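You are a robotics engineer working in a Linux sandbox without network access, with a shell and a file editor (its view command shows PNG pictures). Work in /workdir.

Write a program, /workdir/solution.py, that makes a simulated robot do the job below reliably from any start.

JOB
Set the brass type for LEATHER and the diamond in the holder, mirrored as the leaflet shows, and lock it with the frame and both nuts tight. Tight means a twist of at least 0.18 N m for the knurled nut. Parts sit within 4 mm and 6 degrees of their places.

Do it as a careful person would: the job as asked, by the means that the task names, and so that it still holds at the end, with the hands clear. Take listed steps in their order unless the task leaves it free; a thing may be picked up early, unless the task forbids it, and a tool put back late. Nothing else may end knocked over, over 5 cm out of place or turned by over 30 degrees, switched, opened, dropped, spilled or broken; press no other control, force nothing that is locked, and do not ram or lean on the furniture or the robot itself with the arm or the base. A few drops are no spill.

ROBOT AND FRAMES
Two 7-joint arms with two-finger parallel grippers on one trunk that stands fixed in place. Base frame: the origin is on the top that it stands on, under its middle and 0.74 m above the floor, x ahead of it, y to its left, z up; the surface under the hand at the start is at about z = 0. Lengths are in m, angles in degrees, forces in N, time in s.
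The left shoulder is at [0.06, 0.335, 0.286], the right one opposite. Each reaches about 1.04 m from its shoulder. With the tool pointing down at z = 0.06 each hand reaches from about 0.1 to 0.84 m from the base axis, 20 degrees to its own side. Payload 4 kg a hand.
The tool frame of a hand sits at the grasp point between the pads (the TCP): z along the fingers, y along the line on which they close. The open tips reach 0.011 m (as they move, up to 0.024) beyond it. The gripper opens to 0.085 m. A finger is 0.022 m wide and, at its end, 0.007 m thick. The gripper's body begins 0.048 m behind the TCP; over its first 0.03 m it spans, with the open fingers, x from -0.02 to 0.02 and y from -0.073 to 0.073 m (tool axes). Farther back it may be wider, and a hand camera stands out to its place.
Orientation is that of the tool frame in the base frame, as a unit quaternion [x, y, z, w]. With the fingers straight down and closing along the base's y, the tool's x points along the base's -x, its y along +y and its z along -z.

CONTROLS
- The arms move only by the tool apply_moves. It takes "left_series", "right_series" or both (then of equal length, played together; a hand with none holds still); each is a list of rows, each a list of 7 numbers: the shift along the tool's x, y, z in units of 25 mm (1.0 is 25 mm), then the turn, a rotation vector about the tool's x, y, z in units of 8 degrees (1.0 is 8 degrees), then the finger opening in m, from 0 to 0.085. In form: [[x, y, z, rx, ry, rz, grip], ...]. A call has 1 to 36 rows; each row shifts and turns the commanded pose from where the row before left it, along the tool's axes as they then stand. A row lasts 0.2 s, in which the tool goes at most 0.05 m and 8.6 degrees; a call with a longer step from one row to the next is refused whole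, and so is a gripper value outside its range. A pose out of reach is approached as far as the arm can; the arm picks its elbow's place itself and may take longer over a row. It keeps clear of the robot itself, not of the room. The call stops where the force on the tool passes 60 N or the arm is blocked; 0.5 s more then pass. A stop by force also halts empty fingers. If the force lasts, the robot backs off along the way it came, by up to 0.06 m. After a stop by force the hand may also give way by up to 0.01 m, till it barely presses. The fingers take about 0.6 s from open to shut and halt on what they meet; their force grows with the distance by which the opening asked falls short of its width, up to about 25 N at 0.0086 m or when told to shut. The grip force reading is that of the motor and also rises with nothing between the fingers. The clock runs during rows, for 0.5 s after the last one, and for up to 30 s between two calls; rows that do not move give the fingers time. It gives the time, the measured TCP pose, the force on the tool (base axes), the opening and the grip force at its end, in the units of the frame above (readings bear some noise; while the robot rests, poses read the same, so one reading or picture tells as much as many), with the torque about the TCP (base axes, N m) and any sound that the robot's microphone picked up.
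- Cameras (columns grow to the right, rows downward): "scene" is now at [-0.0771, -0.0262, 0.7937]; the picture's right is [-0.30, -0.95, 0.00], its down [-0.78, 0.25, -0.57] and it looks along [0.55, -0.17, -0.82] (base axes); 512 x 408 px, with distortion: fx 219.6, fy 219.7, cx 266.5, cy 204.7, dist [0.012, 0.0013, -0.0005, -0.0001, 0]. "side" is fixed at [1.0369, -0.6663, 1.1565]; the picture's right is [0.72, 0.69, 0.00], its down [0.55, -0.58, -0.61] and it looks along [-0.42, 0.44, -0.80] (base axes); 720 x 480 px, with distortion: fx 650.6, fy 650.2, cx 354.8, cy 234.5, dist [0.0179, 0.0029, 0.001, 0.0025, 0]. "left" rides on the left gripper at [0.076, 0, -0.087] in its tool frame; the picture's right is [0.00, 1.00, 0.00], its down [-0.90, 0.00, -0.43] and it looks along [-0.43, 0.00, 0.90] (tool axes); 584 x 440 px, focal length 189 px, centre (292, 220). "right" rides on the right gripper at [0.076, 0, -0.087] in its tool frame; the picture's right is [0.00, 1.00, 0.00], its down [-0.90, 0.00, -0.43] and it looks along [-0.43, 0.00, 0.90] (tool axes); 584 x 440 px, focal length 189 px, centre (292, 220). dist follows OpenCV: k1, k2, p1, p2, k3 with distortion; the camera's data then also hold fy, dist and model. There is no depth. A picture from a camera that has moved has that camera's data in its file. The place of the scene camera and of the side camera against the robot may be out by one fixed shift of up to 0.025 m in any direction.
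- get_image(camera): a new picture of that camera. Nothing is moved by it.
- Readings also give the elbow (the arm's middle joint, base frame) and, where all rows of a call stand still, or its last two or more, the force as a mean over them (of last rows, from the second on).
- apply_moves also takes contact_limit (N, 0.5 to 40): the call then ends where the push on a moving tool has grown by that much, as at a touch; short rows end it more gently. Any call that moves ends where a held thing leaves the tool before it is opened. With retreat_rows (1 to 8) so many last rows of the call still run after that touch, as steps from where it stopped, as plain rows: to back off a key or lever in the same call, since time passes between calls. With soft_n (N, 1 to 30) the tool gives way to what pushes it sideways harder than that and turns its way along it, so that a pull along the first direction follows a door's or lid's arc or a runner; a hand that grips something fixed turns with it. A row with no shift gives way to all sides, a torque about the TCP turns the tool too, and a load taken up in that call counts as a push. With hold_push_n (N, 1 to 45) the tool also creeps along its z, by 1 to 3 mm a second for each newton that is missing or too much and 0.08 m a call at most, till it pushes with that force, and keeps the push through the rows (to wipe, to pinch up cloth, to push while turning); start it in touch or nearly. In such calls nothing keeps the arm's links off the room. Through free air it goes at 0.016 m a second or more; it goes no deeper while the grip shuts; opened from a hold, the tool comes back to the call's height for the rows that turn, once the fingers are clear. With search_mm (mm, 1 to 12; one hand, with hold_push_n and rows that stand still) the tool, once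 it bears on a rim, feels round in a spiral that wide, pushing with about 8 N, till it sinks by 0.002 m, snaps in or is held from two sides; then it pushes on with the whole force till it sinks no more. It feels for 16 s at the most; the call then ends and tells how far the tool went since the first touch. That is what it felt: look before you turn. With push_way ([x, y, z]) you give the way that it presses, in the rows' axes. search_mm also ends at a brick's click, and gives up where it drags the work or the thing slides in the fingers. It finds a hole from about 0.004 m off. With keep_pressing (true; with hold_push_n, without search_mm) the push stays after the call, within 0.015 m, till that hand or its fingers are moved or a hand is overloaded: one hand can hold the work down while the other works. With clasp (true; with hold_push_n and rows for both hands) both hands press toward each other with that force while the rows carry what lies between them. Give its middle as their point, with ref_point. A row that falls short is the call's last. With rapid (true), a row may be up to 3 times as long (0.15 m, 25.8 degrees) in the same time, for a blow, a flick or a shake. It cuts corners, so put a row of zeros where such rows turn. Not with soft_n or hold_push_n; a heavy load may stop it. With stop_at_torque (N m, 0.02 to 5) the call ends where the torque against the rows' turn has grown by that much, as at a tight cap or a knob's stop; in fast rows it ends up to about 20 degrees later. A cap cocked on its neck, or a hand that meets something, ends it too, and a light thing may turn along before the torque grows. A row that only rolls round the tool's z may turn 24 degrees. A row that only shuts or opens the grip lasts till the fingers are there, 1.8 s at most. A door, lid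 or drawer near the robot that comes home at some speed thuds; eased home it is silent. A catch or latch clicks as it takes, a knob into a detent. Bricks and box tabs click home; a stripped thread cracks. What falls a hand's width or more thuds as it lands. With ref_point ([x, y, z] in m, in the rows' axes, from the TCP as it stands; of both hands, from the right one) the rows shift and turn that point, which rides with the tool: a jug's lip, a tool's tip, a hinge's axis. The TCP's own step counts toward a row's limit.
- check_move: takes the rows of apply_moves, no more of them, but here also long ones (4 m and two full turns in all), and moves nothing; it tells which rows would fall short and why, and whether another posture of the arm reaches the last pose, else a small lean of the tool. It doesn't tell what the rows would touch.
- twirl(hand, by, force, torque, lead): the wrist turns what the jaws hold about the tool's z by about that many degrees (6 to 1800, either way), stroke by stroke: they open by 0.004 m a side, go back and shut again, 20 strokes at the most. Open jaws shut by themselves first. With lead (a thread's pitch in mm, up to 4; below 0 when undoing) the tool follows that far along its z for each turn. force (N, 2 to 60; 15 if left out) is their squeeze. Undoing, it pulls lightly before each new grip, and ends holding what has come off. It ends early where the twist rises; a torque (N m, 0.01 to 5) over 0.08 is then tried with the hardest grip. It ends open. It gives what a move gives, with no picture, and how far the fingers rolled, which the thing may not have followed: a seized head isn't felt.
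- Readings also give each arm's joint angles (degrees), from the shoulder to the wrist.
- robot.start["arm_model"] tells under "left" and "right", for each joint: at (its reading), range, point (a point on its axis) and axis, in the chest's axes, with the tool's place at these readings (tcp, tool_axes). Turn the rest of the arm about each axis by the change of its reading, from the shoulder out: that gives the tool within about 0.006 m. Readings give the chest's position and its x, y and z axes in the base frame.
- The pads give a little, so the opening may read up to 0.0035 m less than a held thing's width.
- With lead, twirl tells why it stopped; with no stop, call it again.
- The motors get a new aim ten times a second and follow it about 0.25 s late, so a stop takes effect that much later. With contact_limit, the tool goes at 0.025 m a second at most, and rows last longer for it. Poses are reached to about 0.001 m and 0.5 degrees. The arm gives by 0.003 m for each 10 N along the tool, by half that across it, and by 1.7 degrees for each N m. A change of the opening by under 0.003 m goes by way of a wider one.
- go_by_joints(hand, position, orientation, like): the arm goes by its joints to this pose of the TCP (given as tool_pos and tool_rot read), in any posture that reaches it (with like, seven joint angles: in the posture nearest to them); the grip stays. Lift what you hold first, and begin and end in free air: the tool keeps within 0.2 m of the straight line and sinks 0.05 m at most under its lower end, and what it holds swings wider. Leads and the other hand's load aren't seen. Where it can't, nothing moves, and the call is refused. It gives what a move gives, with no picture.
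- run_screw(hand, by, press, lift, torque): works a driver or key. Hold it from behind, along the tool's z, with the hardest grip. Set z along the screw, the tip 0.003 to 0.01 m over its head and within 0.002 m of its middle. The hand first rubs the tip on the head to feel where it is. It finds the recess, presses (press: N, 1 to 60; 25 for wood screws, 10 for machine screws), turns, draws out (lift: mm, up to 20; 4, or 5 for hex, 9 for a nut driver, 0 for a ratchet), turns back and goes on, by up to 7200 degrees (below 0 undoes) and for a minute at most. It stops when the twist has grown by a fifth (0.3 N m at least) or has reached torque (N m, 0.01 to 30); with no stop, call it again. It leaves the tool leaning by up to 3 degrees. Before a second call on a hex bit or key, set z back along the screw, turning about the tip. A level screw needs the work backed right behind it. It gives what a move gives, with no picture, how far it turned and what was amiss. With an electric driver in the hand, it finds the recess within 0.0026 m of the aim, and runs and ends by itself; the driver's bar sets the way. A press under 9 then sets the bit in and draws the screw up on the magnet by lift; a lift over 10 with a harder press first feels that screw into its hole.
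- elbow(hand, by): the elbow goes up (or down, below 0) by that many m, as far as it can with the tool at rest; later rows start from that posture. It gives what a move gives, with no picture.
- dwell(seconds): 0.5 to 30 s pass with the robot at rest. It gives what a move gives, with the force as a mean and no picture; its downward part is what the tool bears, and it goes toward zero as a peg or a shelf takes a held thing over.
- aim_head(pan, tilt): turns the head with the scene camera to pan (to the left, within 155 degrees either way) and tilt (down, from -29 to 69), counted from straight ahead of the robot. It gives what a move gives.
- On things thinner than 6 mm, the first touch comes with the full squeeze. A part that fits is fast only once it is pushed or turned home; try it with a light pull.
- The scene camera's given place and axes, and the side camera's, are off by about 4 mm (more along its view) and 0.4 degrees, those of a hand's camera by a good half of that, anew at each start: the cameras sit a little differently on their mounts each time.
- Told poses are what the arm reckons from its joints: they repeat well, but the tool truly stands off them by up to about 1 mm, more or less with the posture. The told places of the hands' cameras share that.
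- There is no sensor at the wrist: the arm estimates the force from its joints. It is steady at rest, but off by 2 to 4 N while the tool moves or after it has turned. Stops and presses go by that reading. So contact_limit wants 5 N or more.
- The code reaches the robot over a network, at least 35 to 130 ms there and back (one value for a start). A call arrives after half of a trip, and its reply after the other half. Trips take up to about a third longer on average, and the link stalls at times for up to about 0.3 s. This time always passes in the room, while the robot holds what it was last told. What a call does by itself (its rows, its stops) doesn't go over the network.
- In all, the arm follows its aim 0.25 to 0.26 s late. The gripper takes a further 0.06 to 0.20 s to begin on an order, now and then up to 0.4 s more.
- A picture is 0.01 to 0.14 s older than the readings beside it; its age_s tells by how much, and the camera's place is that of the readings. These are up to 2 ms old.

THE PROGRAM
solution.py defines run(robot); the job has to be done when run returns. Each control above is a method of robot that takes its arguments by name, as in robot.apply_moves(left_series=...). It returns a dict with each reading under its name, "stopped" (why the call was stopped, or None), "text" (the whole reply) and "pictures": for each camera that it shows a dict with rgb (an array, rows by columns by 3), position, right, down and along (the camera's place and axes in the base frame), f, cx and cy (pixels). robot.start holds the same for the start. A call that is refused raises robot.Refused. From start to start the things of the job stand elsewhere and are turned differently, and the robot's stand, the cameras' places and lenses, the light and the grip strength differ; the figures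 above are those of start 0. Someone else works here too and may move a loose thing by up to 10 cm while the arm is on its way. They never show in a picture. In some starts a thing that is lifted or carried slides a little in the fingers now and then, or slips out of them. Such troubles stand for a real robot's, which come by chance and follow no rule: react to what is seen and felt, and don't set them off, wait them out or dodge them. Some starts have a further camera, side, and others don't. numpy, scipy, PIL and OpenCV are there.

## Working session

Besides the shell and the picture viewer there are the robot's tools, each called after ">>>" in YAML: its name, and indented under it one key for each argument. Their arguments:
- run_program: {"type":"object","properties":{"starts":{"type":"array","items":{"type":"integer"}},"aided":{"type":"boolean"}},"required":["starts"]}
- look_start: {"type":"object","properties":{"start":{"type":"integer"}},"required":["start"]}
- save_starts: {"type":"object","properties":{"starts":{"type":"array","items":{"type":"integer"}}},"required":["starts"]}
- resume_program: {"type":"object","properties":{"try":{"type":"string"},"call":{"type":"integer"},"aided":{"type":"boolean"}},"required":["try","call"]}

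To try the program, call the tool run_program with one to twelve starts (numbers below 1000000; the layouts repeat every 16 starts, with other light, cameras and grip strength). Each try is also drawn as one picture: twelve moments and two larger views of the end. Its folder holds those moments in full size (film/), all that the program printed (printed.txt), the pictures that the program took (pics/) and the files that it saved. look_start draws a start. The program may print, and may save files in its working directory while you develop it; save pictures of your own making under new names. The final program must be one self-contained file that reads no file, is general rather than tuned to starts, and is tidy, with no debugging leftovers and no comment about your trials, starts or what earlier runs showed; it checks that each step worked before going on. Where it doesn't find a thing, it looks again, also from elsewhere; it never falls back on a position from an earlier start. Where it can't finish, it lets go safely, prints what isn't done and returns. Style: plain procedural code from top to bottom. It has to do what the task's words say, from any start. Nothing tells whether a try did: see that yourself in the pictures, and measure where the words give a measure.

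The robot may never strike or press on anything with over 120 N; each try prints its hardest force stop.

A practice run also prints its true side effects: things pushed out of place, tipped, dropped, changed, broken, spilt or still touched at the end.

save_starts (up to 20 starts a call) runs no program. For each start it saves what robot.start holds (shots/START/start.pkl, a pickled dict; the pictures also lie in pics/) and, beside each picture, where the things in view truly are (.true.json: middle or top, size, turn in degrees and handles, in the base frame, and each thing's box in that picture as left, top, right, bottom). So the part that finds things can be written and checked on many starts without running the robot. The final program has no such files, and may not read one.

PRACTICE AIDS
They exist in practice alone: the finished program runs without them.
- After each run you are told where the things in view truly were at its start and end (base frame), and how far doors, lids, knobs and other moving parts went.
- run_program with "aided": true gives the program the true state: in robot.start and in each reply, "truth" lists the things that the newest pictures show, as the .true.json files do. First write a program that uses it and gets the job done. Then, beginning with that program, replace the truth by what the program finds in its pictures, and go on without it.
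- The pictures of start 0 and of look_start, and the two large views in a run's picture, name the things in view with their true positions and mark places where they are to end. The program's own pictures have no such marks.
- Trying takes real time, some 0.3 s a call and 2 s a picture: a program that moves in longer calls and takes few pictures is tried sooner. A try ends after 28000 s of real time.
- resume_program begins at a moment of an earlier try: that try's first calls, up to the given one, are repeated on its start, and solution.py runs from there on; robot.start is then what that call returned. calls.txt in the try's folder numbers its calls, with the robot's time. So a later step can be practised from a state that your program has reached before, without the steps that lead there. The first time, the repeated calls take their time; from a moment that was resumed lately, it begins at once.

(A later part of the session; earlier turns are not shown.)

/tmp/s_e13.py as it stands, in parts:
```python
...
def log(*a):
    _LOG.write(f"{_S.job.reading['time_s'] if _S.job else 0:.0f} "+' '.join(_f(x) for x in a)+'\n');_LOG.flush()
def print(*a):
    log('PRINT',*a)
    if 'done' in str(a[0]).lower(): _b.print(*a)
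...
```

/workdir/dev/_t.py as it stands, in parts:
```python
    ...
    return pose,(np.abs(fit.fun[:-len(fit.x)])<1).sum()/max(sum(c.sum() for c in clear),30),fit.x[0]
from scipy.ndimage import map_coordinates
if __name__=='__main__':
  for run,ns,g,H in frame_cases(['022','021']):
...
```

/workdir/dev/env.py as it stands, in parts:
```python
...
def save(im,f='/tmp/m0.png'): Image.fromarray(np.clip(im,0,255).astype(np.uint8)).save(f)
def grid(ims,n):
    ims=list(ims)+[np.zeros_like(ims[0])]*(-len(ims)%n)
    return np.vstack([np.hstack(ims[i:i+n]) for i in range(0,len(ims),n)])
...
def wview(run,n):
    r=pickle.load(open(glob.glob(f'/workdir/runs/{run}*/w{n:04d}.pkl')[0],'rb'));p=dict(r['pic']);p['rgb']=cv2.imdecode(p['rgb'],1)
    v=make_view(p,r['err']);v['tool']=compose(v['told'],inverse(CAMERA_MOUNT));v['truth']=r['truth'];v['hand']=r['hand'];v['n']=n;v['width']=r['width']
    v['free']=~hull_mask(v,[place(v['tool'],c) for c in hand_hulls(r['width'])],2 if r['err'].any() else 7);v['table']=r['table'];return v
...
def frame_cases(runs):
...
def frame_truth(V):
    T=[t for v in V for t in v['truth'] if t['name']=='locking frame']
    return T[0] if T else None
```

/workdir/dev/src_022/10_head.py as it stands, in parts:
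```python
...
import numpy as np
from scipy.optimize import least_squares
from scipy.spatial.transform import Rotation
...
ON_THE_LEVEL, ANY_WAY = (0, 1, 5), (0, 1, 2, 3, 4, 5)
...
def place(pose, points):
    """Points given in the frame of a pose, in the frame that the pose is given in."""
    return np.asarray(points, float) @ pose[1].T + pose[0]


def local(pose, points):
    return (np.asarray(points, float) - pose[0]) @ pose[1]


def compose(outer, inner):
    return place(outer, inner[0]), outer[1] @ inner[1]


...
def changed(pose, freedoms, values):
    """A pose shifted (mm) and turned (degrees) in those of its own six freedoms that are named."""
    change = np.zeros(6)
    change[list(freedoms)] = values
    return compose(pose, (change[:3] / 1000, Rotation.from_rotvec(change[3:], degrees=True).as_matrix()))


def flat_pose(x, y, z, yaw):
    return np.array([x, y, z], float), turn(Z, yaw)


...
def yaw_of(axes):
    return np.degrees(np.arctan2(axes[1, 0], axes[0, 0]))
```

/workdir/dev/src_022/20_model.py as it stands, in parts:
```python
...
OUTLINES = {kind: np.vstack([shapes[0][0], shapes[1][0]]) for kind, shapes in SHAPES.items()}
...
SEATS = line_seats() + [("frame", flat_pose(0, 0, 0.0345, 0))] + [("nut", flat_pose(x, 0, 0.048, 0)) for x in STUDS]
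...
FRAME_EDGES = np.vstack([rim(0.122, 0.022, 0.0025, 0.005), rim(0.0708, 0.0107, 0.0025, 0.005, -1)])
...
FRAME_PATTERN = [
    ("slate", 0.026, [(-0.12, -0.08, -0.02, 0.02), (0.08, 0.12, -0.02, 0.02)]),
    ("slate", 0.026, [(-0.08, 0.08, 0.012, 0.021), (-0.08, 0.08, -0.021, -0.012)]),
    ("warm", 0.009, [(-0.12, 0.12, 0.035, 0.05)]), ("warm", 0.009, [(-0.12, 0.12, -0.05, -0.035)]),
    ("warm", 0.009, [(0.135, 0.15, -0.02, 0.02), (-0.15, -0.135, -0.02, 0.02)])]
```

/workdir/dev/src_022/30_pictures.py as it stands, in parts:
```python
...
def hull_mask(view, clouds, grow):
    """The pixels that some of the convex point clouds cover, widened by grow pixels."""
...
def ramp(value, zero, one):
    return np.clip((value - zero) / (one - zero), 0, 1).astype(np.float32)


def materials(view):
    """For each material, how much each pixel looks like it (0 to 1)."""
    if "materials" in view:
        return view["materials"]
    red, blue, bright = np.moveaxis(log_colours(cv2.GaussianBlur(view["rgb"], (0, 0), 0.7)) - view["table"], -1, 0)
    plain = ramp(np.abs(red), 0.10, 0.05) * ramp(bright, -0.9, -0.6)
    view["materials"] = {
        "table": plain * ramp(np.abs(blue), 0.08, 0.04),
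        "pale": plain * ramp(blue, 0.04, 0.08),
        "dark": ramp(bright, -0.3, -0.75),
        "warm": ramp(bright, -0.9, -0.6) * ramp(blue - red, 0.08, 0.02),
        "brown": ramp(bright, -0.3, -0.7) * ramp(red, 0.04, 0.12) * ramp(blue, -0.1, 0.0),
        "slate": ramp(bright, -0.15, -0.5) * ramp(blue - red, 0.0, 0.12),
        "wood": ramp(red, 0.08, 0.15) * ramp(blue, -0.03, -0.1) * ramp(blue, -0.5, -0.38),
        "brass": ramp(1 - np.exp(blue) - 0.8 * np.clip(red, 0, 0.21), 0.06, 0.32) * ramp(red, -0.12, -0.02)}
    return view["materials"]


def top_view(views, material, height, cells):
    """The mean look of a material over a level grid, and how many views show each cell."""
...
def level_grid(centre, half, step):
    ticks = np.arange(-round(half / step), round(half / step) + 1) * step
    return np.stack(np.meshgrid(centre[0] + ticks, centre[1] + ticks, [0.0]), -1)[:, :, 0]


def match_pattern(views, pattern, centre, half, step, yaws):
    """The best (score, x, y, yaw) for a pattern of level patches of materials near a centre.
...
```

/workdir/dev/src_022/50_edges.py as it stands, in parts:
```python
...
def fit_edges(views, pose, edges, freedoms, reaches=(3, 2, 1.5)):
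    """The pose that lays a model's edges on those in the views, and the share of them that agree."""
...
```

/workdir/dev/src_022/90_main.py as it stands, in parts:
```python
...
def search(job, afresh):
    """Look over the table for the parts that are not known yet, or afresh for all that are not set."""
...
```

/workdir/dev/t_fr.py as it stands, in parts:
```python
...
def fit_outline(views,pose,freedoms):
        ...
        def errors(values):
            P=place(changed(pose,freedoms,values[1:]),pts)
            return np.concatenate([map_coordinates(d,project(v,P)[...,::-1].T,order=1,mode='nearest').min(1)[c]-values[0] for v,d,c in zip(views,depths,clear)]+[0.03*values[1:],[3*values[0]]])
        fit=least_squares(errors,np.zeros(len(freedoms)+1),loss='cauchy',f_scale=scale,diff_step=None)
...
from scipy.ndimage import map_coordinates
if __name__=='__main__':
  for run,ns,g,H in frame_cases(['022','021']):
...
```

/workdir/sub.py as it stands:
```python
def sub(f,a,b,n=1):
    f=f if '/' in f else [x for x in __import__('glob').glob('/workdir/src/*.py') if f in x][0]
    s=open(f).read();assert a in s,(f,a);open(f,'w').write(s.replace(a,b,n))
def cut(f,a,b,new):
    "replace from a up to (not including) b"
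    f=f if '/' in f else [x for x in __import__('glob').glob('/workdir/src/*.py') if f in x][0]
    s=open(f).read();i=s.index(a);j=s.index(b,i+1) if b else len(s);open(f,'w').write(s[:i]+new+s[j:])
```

```bash
cd /workdir; sed -i "s/order=1,mode='nearest'/float,order=1,mode='nearest'/" dev/t_fr.py; ./py /workdir/dev/t_fr.py | awk '{print}' | cut -c1-120
```

```text
021 40 39 [286. -31.  24.] 0 err [ 1.  -0.7 -1.1] -0.5 roll,pitch [0.2 0.2] 0.97 -1.58 0.1
021 41 39 [305. -16.  24.] 0 err [-0.2  1.3 -1.6] 0.3 roll,pitch [ 2.5 -0.3] 0.99 -1.76 0.1
021 42 41 [238.  52.  24.] 0 err [ 1.1  0.5 -0.2] -0.2 roll,pitch [ 0.4 -0.3] 1.0 -1.52 0.1
021 43 38 [306.  37.  24.] 0 err [ 1.  -0.4 -0.5] 0.4 roll,pitch [ 1.4 -0.3] 0.98 -1.5 0.1
021 44 39 [297.   2.  24.] 0 err [-0.4  0.5 -0.4] 0.3 roll,pitch [-1.2 -0.2] 0.96 -1.81 0.1
021 45 39 [258.  18.  24.] 0 err [-0.2  0.1 -1. ] 0.2 roll,pitch [ 2.  -0.4] 0.99 -1.71 0.1
021 46 39 [273.  81.  24.] 0 err [0.1 0.4 0.3] -0.4 roll,pitch [ 0.2 -0.3] 0.99 -1.74 0.1
021 47 37 [247.  55.  24.] 0 err [-0.2  1.  -1.2] 0.4 roll,pitch [-0.4 -0. ] 0.93 -1.6 0.1
021 50 38 [302. -37.  24.] 0 err [ 0.7 -1.1 -0.5] -0.4 roll,pitch [ 1.5 -0.5] 0.97 -1.67 0.1
021 50 466 [ -40. -135.    3.] 0 err [ 0.3 -1.2 -1.6] -0.0 roll,pitch [1.8 0. ] 0.95 -1.43 0.1
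021 53 39 [244. -49.  24.] 0 err [-0.9 -1.2 -1.3] 0.3 roll,pitch [-0.5 -0.7] 1.0 -1.48 0.1
021 53 440 [-1.  2. 35.] 0 err [-8.4 -1.6 -1.3] 0.3 roll,pitch [-1.5  0.5] 0.8 -0.75 0.1
021 53 458 [-1.  2. 35.] 0 err [-7.9 -1.5 -0.2] 0.3 roll,pitch [-1.7  0.4] 0.81 -0.93 0.1
021 53 470 [-1.  2. 35.] 0 err [-9.  -1.8 -0.9] 0.4 roll,pitch [0.4 0.5] 0.71 -0.69 0.1
021 53 482 [-1.  2. 35.] 0 err [-7.9 -1.5 -1.5] 0.3 roll,pitch [-1.2  0.4] 0.82 -0.76 0.1
022 56 40 [286. -32.  24.] 0 err [-0.   0.1 -0.9] -0.5 roll,pitch [ 1.9 -0.3] 0.96 -1.46 0.1
022 56 726 [ 1.  1. 35.] 0 err [-0.9 -0.3 -0.8] -0.0 roll,pitch [ 3.8 -0.2] 0.96 -0.75 0.1
022 57 40 [307. -15.  24.] 0 err [-1.5  0.6 -1.2] 0.3 roll,pitch [ 1.2 -0.9] 0.99 -1.93 0.1
022 57 501 [ 1. 55.  9.] 19 err [-2.  -0.4  0.3] 0.4 roll,pitch [-23.5   1.4] 0.94 -1.87 0.1
022 57 545 [ 1. 55.  9.] 19 err [-0.2 -0.4  0.2] 0.4 roll,pitch [-25.1   0.5] 0.94 -1.62 0.1
022 57 600 [ 1. 55.  9.] 19 err [-0.2 -0.4  1.4] 0.2 roll,pitch [-23.9   0.6] 0.92 -1.63 0.1
022 57 655 [ 1. 55.  9.] 19 err [-0.7 -0.5  0.1] 0.4 roll,pitch [-24.6   0.7] 0.93 -1.66 0.1
022 58 40 [239.  52.  24.] 0 err [-1.   1.6 -1.2] -0.3 roll,pitch [0.5 0.5] 0.99 -1.52 0.1
022 58 507 [ 1. -1. 44.] 4 err [-0.8  0.9 -1.8] -0.2 roll,pitch [4.5 4.5] 0.94 -0.46 0.1
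022 59 40 [307.  35.  24.] 0 err [ 0.3  0.6 -1.8] 0.4 roll,pitch [ 2.4 -0.1] 0.99 -1.65 0.1
022 59 749 [-0. 61.  9.] 165 err [-0.3  0.5 -1.8] 0.2 roll,pitch [-21.5   0.8] 0.94 -1.33 0.1
022 59 777 [-0. 61.  9.] 165 err [ 0.3 -0.1 -2.6] 0.2 roll,pitch [-21.1   0.3] 0.97 -1.24 0.1
022 59 805 [-0. 61.  9.] 165 err [ 0.3 -0.1 -3.2] 0.2 roll,pitch [-21.9   0.4] 0.98 -1.12 0.1
022 59 839 [15. 84.  3.] 0 err [-0.8  0.5 -2.1] -0.4 roll,pitch [-8.2  0.4] 0.96 -1.28 0.1
022 59 874 [-6. 84.  3.] 0 err [ 0.3  0.6 -2.3] 0.2 roll,pitch [ 8.9 -0.2] 0.93 -1.24 0.1
022 60 40 [296.   3.  24.] 0 err [ 1.1 -0.  -1.8] 0.3 roll,pitch [-0.3 -0.3] 0.98 -1.53 0.1
022 60 503 [289. -12.  24.] 0 err [ 0.2  0.6 -2.2] 0.5 roll,pitch [ 0.1 -0.3] 0.93 -1.47 0.1
022 60 543 [-3.  1. 52.] 0 err [-0.1  0.4 -2.3] -0.2 roll,pitch [-5.4  0.1] 0.9 -0.6 0.1
022 60 559 [-3.  1. 52.] 0 err [-0.8  0.4 -2.4] -0.0 roll,pitch [-4.6  1. ] 0.92 -0.68 0.1
022 60 575 [-3.  1. 52.] 0 err [-0.7  0.2 -3.2] -0.0 roll,pitch [-5.1  0.9] 0.93 -0.51 0.1
022 60 591 [-3.  1. 52.] 0 err [-0.5  0.3 -3. ] -0.0 roll,pitch [-5.9  0.9] 0.93 -0.59 0.1
022 60 617 [15. 56.  9.] 18 err [-0.7 -0.6 -1.1] 0.2 roll,pitch [-24.    1.1] 0.96 -1.32 0.1
022 60 727 [15. 56.  9.] 18 err [-0.5 -0.5 -1.4] 0.1 roll,pitch [-22.2   0.4] 0.96 -1.25 0.1
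022 60 789 [15. 56.  9.] 18 err [-0.8 -0.6 -1.7] 0.2 roll,pitch [-24.9   0.9] 0.97 -1.2 0.1
022 61 40 [258.  17.  24.] 0 err [ 0.1  0.  -1.3] 0.4 roll,pitch [ 0.4 -0.4] 0.99 -1.78 0.1
022 61 428 [258.   0.  24.] 0 err [ 0.6  0.3 -0.8] 0.3 roll,pitch [ 1.2 -0.7] 0.97 -1.73 0.1
022 61 462 [-0. -0. 35.] 0 err [ 0.3  0.8 -1.4] -0.0 roll,pitch [-5.9  0.7] 0.97 -0.84 0.1
022 61 478 [-0. -0. 35.] 0 err [ 0.4  0.7 -1.6] -0.0 roll,pitch [-5.3  0.5] 0.96 -0.79 0.1
022 61 504 [-0. -0. 35.] 0 err [ 0.4  1.1 -2.1] 0.3 roll,pitch [-5.6  0.3] 0.96 -0.78 0.1
022 61 542 [-0. -0. 35.] 0 err [-22.9   0.6  -3.6] 0.4 roll,pitch [-2.   0.7] 0.76 -0.78 0.1
022 61 590 [-0. -0. 35.] 0 err [ 0.2  0.1 -0.7] 0.0 roll,pitch [-3.   0.5] 0.95 -0.99 0.1
022 61 612 [ 1. -1. 35.] 0 err [-0.7  0.6 -1.2] 0.2 roll,pitch [-1.4  0.5] 0.98 -0.98 0.1
022 61 628 [ 1. -1. 35.] 0 err [-0.6  0.6 -1.1] 0.2 roll,pitch [-2.2  0.6] 0.95 -1.01 0.1
022 61 650 [ 0.  1. 35.] 0 err [ 0.9  0.6 -1.5] 0.2 roll,pitch [-4.6 -0.1] 0.94 -0.91 0.1
022 62 40 [274.  81.  24.] 0 err [ 0.1  1.3 -1.7] -0.5 roll,pitch [ 1.9 -0.4] 1.0 -1.78 0.1
022 62 457 [270.  66.  24.] 0 err [ 0.1  0.8 -1.2] -0.4 roll,pitch [ 0.9 -0.4] 0.94 -1.9 0.1
022 62 498 [29. 53. 10.] 20 err [-1.4 -0.3 -0.7] 0.3 roll,pitch [-24.3   1.6] 0.89 -1.62 0.1
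022 62 548 [29. 53. 10.] 20 err [-1.7 -0.3  0.6] 0.2 roll,pitch [23.4 -1.8] 0.87 -1.89 0.1
022 62 594 [29. 53. 10.] 20 err [-0.5 -0.2 -1. ] 0.2 roll,pitch [-24.4   1. ] 0.93 -1.57 0.1
022 62 640 [29. 53. 10.] 20 err [-1.2 -0.2 -0.9] 0.3 roll,pitch [-26.    1.6] 0.93 -1.41 0.1
022 63 40 [247.  57.  24.] 0 err [ 0.1 -0.2 -0.9] 0.4 roll,pitch [-2.5  0.1] 0.95 -1.52 0.1
022 63 431 [247.  57.  24.] 0 err [ 0.2 -0.1 -1.6] 0.3 roll,pitch [ 2.2 -0.2] 0.95 -1.49 0.1
022 63 588 [248.  49.  24.] 0 err [-0.3  0.7 -1.2] -0.3 roll,pitch [ 2.2 -1.1] 0.96 -1.58 0.1
022 63 620 [ 1.  1. 35.] 0 err [-1.1 -0.  -2.3] 0.1 roll,pitch [ 4.5 -0.1] 0.96 -0.71 0.1
```

```bash
cd /workdir; python3 - <<'E'
s=open('dev/t_fr.py').read();s=s[:s.index("if __name__")]
open('dev/t_fr0.py','w').write(s)
E
./py <<E
exec(open('t_fr0.py').read())
def rep(p,t,H): return f"{((p[0]-t['centre'])@H[1]*1000).round(1)} {(yaw_of(p[1])-t['yaw']+90)%180-90:.1f} {np.degrees(np.arcsin(p[1][2,[1,0]])).round(1)}"
seen={}
for run,ns,g,H in frame_cases(['022','021']):
    V=[wview(run,n) for n in ns];t=frame_truth(V)
    if not t or np.linalg.norm(np.array(t['centre'][:2])-g[:2])>.08: continue
    k=(run,tuple(t['centre']));seen[k]=seen.get(k,0)+1
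    if seen[k]>2 or (ns[0]<50 and run[2]=='1'): continue
    p,s,b=max((fit_outline(V,changed(flat_pose(g[0],g[1],.024,g[2]),[0],dx),ANY_WAY) for dx in (-20,0,20)),key=lambda f:f[1])
    if ns[0]>100:
        for v in V: v['free']&=~hull_mask(v,[place(compose(H,seat),OUTLINES[k]) for k,seat in SEATS[:8]],1)
    q,s2=fit_edges(V,p,FRAME_EDGES,ANY_WAY,(2,1.5,1.5))
    print(run[9:],ns[0],(local(H,t['centre'])*1000).round(),t['tilt'],'|',rep(p,t,H),round(s,2),'|',rep(q,t,H),round(s2,2))
E
```

```text
50 466 [ -40. -135.    3.] 0 | [ 0.3 -1.2 -1.6] -0.0 [1.8 0. ] 0.95 | [ 0.5 -1.2 -1.4] -0.0 [0.7 0. ] 0.97
53 440 [-1.  2. 35.] 0 | [-0.2 -1.5 -1.2] 0.3 [-2.   0.4] 0.88 | [-0.5 -1.4 -1.4] 0.3 [-0.5  0.3] 0.64
53 458 [-1.  2. 35.] 0 | [ 0.1 -1.4 -0. ] 0.3 [-2.6  0.4] 0.91 | [-0.2 -1.1 -0.6] 0.5 [-0.8  0.5] 0.7
56 40 [286. -32.  24.] 0 | [-0.   0.1 -0.9] -0.5 [ 1.9 -0.3] 0.96 | [-0.1  0.1 -1. ] -0.5 [ 0.7 -0.1] 0.98
56 726 [ 1.  1. 35.] 0 | [-0.9 -0.3 -0.8] -0.0 [ 3.8 -0.2] 0.96 | [1.5 0.1 3. ] 0.0 [1.7 0.2] 0.92
57 40 [307. -15.  24.] 0 | [-1.5  0.6 -1.2] 0.3 [ 1.2 -0.9] 0.99 | [-1.3  0.6 -2.1] 0.4 [ 0.1 -0.4] 0.96
57 501 [ 1. 55.  9.] 19 | [-2.  -0.4  0.3] 0.4 [-23.5   1.4] 0.94 | [-0.9 -0.1 -0.2] 0.2 [-20.3   0.1] 0.81
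57 545 [ 1. 55.  9.] 19 | [-0.2 -0.4  0.2] 0.4 [-25.1   0.5] 0.94 | [-1.4 -0.1 -1. ] 0.2 [-19.6  -0. ] 0.83
58 40 [239.  52.  24.] 0 | [-1.   1.6 -1.2] -0.3 [0.5 0.5] 0.99 | [-1.   1.3 -1.3] -0.3 [-0.   0.1] 0.94
58 507 [ 1. -1. 44.] 4 | [-0.8  0.9 -1.8] -0.2 [4.5 4.5] 0.94 | [-1.9  0.8 -1.4] -0.3 [2.4 4.3] 0.76
59 40 [307.  35.  24.] 0 | [ 0.3  0.6 -1.8] 0.4 [ 2.4 -0.1] 0.99 | [ 0.2  1.  -2. ] 0.4 [0.4 0.1] 0.97
59 749 [-0. 61.  9.] 165 | [-0.3  0.5 -1.8] 0.2 [-21.5   0.8] 0.94 | [ 0.   0.7 -1.8] 0.1 [-15.9   0.3] 0.91
59 777 [-0. 61.  9.] 165 | [ 0.3 -0.1 -2.6] 0.2 [-21.1   0.3] 0.97 | [ 0.2  0.1 -2.1] 0.0 [-16.3   0.3] 0.98
59 839 [15. 84.  3.] 0 | [-0.8  0.5 -2.1] -0.4 [-8.2  0.4] 0.96 | [-0.7  0.4 -2.4] -0.4 [0.2 0.1] 1.0
59 874 [-6. 84.  3.] 0 | [ 0.3  0.6 -2.3] 0.2 [ 8.9 -0.2] 0.94 | [ 0.   0.5 -2.7] 0.3 [-0.3 -0.1] 0.96
60 40 [296.   3.  24.] 0 | [ 1.1 -0.  -1.8] 0.3 [-0.3 -0.3] 0.98 | [ 1.  -0.3 -1.6] 0.2 [ 0.  -0.1] 0.94
60 503 [289. -12.  24.] 0 | [ 0.2  0.6 -2.2] 0.5 [ 0.1 -0.3] 0.93 | [ 0.1 -0.  -2.4] 0.5 [0.3 0.3] 0.91
60 543 [-3.  1. 52.] 0 | [-0.1  0.4 -2.3] -0.2 [-5.4  0.1] 0.9 | [ 0.   0.3 -2.2] -0.1 [-0.2 -0.2] 0.78
60 559 [-3.  1. 52.] 0 | [-0.8  0.4 -2.4] -0.0 [-4.6  1. ] 0.92 | [-0.5  0.1 -1.2] -0.2 [2.2 0.2] 0.77
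60 617 [15. 56.  9.] 18 | [-0.7 -0.6 -1.1] 0.2 [-24.    1.1] 0.96 | [ 0.2 -0.4 -1. ] 0.0 [-19.1   0.2] 0.89
60 727 [15. 56.  9.] 18 | [-0.5 -0.5 -1.4] 0.1 [-22.2   0.4] 0.96 | [-0.  -0.3 -1.9] 0.1 [-18.3  -0.2] 0.8
61 40 [258.  17.  24.] 0 | [ 0.1  0.  -1.3] 0.4 [ 0.4 -0.4] 0.99 | [ 0.2  0.1 -2. ] 0.4 [ 0.  -0.1] 0.99
61 428 [258.   0.  24.] 0 | [ 0.6  0.3 -0.8] 0.3 [ 1.2 -0.7] 0.97 | [ 0.6  0.5 -0.7] 0.5 [0.5 0.2] 0.97
61 462 [-0. -0. 35.] 0 | [ 0.3  0.8 -1.4] -0.0 [-5.9  0.7] 0.97 | [3.3 1.5 3. ] 0.1 [-3.8 -0.1] 0.76
61 478 [-0. -0. 35.] 0 | [ 0.4  0.7 -1.6] -0.0 [-5.3  0.5] 0.96 | [ 0.3 -0.9  1.2] 0.5 [1.3 1.6] 0.71
61 612 [ 1. -1. 35.] 0 | [-0.7  0.6 -1.2] 0.2 [-1.4  0.5] 0.98 | [1.5 1.8 0.5] 0.1 [-0.7 -0.1] 0.68
61 628 [ 1. -1. 35.] 0 | [-0.6  0.6 -1.1] 0.2 [-2.2  0.6] 0.95 | [1.2 1.8 0.9] 0.1 [-1.3 -0. ] 0.64
61 650 [ 0.  1. 35.] 0 | [ 0.9  0.6 -1.5] 0.2 [-4.6 -0.1] 0.94 | [ 1.9  1.  -0.8] 0.0 [-1.1 -0.6] 0.71
62 40 [274.  81.  24.] 0 | [ 0.1  1.3 -1.7] -0.5 [ 1.9 -0.4] 1.0 | [ 0.1  1.5 -2.4] -0.5 [-0.2 -0.1] 0.98
62 457 [270.  66.  24.] 0 | [ 0.1  0.8 -1.2] -0.4 [ 0.9 -0.4] 0.94 | [ 0.1  0.8 -1.6] -0.4 [-0.   0.3] 0.96
62 498 [29. 53. 10.] 20 | [-1.4 -0.3 -0.7] 0.3 [-24.3   1.6] 0.89 | [-0.2  0.1 -1.1] -0.0 [-20.5   0.3] 0.84
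62 548 [29. 53. 10.] 20 | [-1.7 -0.3  0.6] 0.2 [23.4 -1.8] 0.87 | [-0.7 -0.1 -0.7] -0.1 [19.8 -0.5] 0.81
63 40 [247.  57.  24.] 0 | [ 0.1 -0.2 -0.9] 0.4 [-2.5  0.1] 0.95 | [ 0.2 -0.2 -1.1] 0.3 [-0.2  0.3] 0.99
63 431 [247.  57.  24.] 0 | [ 0.2 -0.1 -1.6] 0.3 [ 2.2 -0.2] 0.95 | [ 0.2  0.1 -1.6] 0.3 [0.5 0. ] 0.98
63 588 [248.  49.  24.] 0 | [-0.3  0.7 -1.2] -0.3 [ 2.2 -1.1] 0.96 | [-0.2  0.5 -1.8] -0.3 [ 0.8 -0.2] 1.0
63 620 [ 1.  1. 35.] 0 | [-1.1 -0.  -2.3] 0.1 [ 4.5 -0.1] 0.96 | [ 0.  -0.9  0.4] 0.1 [ 1.1 -0.1] 0.86
```

```bash
cd /workdir; python3 - <<'E'
from sub import *
sub('10_head','from scipy.optimize','from scipy.ndimage import map_coordinates\nfrom scipy.optimize')
cut('30_pict','        "warm"','        "brown"','')
sub('30_pict','''        "slate": ramp(bright, -0.15, -0.5) * ramp(blue - red, 0.0, 0.12),
''','''        "slate": slate,
        "not slate": 1 - slate,
''')
sub('30_pict','''    view["materials"] = {''','''    slate = ramp(bright, -0.15, -0.4) * ramp(blue - red, 0.15, 0.25)
    view["materials"] = {''')
cut('20_model','    ("warm", 0.009, [(-0.12, 0.12, 0.035',None,'''    ("not slate", 0.026, [(-0.06, 0.06, -0.005, 0.005)]),
    ("not slate", 0.026, [(-0.12, 0.12, 0.032, 0.045)]), ("not slate", 0.026, [(-0.12, 0.12, -0.045, -0.032)]),
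    ("not slate", 0.026, [(0.128, 0.145, -0.02, 0.02), (-0.145, -0.128, -0.02, 0.02)])]
''')
sub('20_model','''    ("slate", 0.026, [(-0.12, -0.08, -0.02, 0.02), (0.08, 0.12, -0.02, 0.02)]),
    ("slate", 0.026, [(-0.08, 0.08, 0.012, 0.021), (-0.08, 0.08, -0.021, -0.012)]),''','''    ("slate", 0.026, [(-0.12, -0.08, -0.02, 0.02)]), ("slate", 0.026, [(0.08, 0.12, -0.02, 0.02)]),
    ("slate", 0.026, [(-0.08, 0.08, 0.012, 0.021), (-0.08, 0.08, -0.021, -0.012)]),''')
E
./py <<E
seen={}
for f in sorted(glob.glob('/workdir/runs/02[12]*/log.txt')+glob.glob('/workdir/runs/017*/log.txt')):
    run=f.split('/')[-2]
    for l in open(f):
        if ' holder [' in l:
            h=re.search(r'holder \[(\S+) (\S+) \S+\] (\S+)',l);H=flat_pose(float(h[1])/1000,float(h[2])/1000,0,float(h[3]))
        m=re.match(r'\d+ survey \(([\d ]+)\)',l)
        if m:
            V=[wview(run,int(n)) for n in m[1].split()];t=frame_truth(V)
            if not t: continue
            k=(run,tuple(t['centre']));seen[k]=seen.get(k,0)+1
            if seen[k]>1: continue
            s,x,y,yaw=match_pattern(V,FRAME_PATTERN,H[0],.55,.006,range(0,180,5))
            for v in V: v['free']&=~hull_mask(v,[place(flat_pose(*t['centre'],t['yaw']),OUTLINES['frame'])],12)
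            s2=match_pattern(V,FRAME_PATTERN,H[0],.55,.006,range(0,180,5))[0]
            print(run,(local(H,t['centre'])*1000).round(),round(s,2),((np.array([x,y])-t['centre'][:2])*1000).round(),(yaw-t['yaw']+90)%180-90,'junk',round(s2,2))
E
```

```text
017_start32 [307. -49.  24.] 0.96 [-1.  2.] 2.0 junk 0.74
017_start33 [235.  88.  24.] 0.97 [-1. -4.] -2.0 junk 0.68
017_start34 [302. -38.  24.] 0.99 [-2.  2.] -1.0 junk 0.69
017_start35 [290.  39.  24.] 0.95 [-2. -3.] -1.0 junk 0.71
017_start35 [-2.  1. 35.] 0.8 [ 2. -1.] 0.0 junk 0.7
017_start36 [297.  68.  24.] 0.95 [-3. -3.] -2.0 junk 0.75
017_start37 [244. -50.  24.] 0.97 [ 2. -4.] 1.0 junk 0.69
017_start38 [306. -76.  24.] 0.96 [-1.  0.] 2.0 junk 0.67
017_start39 [303. -35.  24.] 0.97 [3. 5.] 0.0 junk 0.75
021_start40 [286. -31.  24.] 0.96 [0. 3.] -2.0 junk 0.68
021_start41 [305. -16.  24.] 0.97 [1. 4.] 0.0 junk 0.71
021_start42 [238.  52.  24.] 0.97 [0. 1.] -1.0 junk 0.65
021_start43 [306.  37.  24.] 0.99 [-0. -0.] 1.0 junk 0.74
021_start44 [297.   2.  24.] 0.97 [-3. -3.] 1.0 junk 0.74
021_start45 [258.  18.  24.] 0.97 [0. 0.] 2.0 junk 0.69
021_start46 [273.  81.  24.] 0.93 [-3. -3.] -3.0 junk 0.7
021_start47 [247.  55.  24.] 0.96 [2. 4.] -1.0 junk 0.69
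021_start50 [302. -37.  24.] 0.98 [-2.  1.] -1.0 junk 0.69
021_start53 [244. -49.  24.] 0.98 [ 2. -5.] 1.0 junk 0.69
022_start56 [286. -32.  24.] 0.96 [0. 3.] -2.0 junk 0.68
022_start56 [ 1.  1. 35.] 0.84 [ 5. -6.] 0.0 junk 0.66
022_start57 [307. -15.  24.] 0.97 [-1.  3.] 0.0 junk 0.7
022_start57 [ 1. 55.  9.] 0.73 [-1. -1.] 0.0 junk 0.72
022_start58 [239.  52.  24.] 0.97 [0. 2.] -1.0 junk 0.66
022_start58 [ 1. -1. 44.] 0.79 [1. 0.] -1.0 junk 0.65
022_start59 [307.  35.  24.] 0.97 [-1.  1.] 1.0 junk 0.7
022_start60 [296.   3.  24.] 0.98 [-2. -3.] 1.0 junk 0.75
022_start60 [15. 56.  9.] 0.74 [-3. -2.] 0.0 junk 0.73
022_start61 [258.  17.  24.] 0.96 [0. 0.] 2.0 junk 0.68
022_start61 [-0. -0. 35.] 0.9 [0. 0.] 0.0 junk 0.66
022_start61 [ 0.  1. 35.] 0.88 [ 0. -1.] 0.0 junk 0.74
022_start62 [274.  81.  24.] 0.93 [2. 4.] -3.0 junk 0.69
022_start62 [29. 53. 10.] 0.73 [499. 421.] 0.0 junk 0.73
022_start63 [247.  57.  24.] 0.97 [1. 3.] -1.0 junk 0.68
022_start63 [ 1.  1. 35.] 0.84 [-2.  0.] 0.0 junk 0.68
```

```bash
cd /workdir; ./py <<E
ims=[]
for run in ('022_start62','022_start57','022_start58'):
    L=[l for l in open(f'/workdir/runs/{run}/log.txt') if ' survey ' in l][-1]
    V=[wview(run,int(n)) for n in re.match(r'\d+ survey \(([\d ]+)\)',L)[1].split()];t=frame_truth(V)
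    cells=level_grid(t['centre'],.62,.002);look,c=top_view(V,'slate',.026,cells)
    ims.append(np.dstack([look*255,look*255,np.where(c>.5,look*255,120)])[::-1])
save(grid(ims,3))
E
```

```text
(no output)
```

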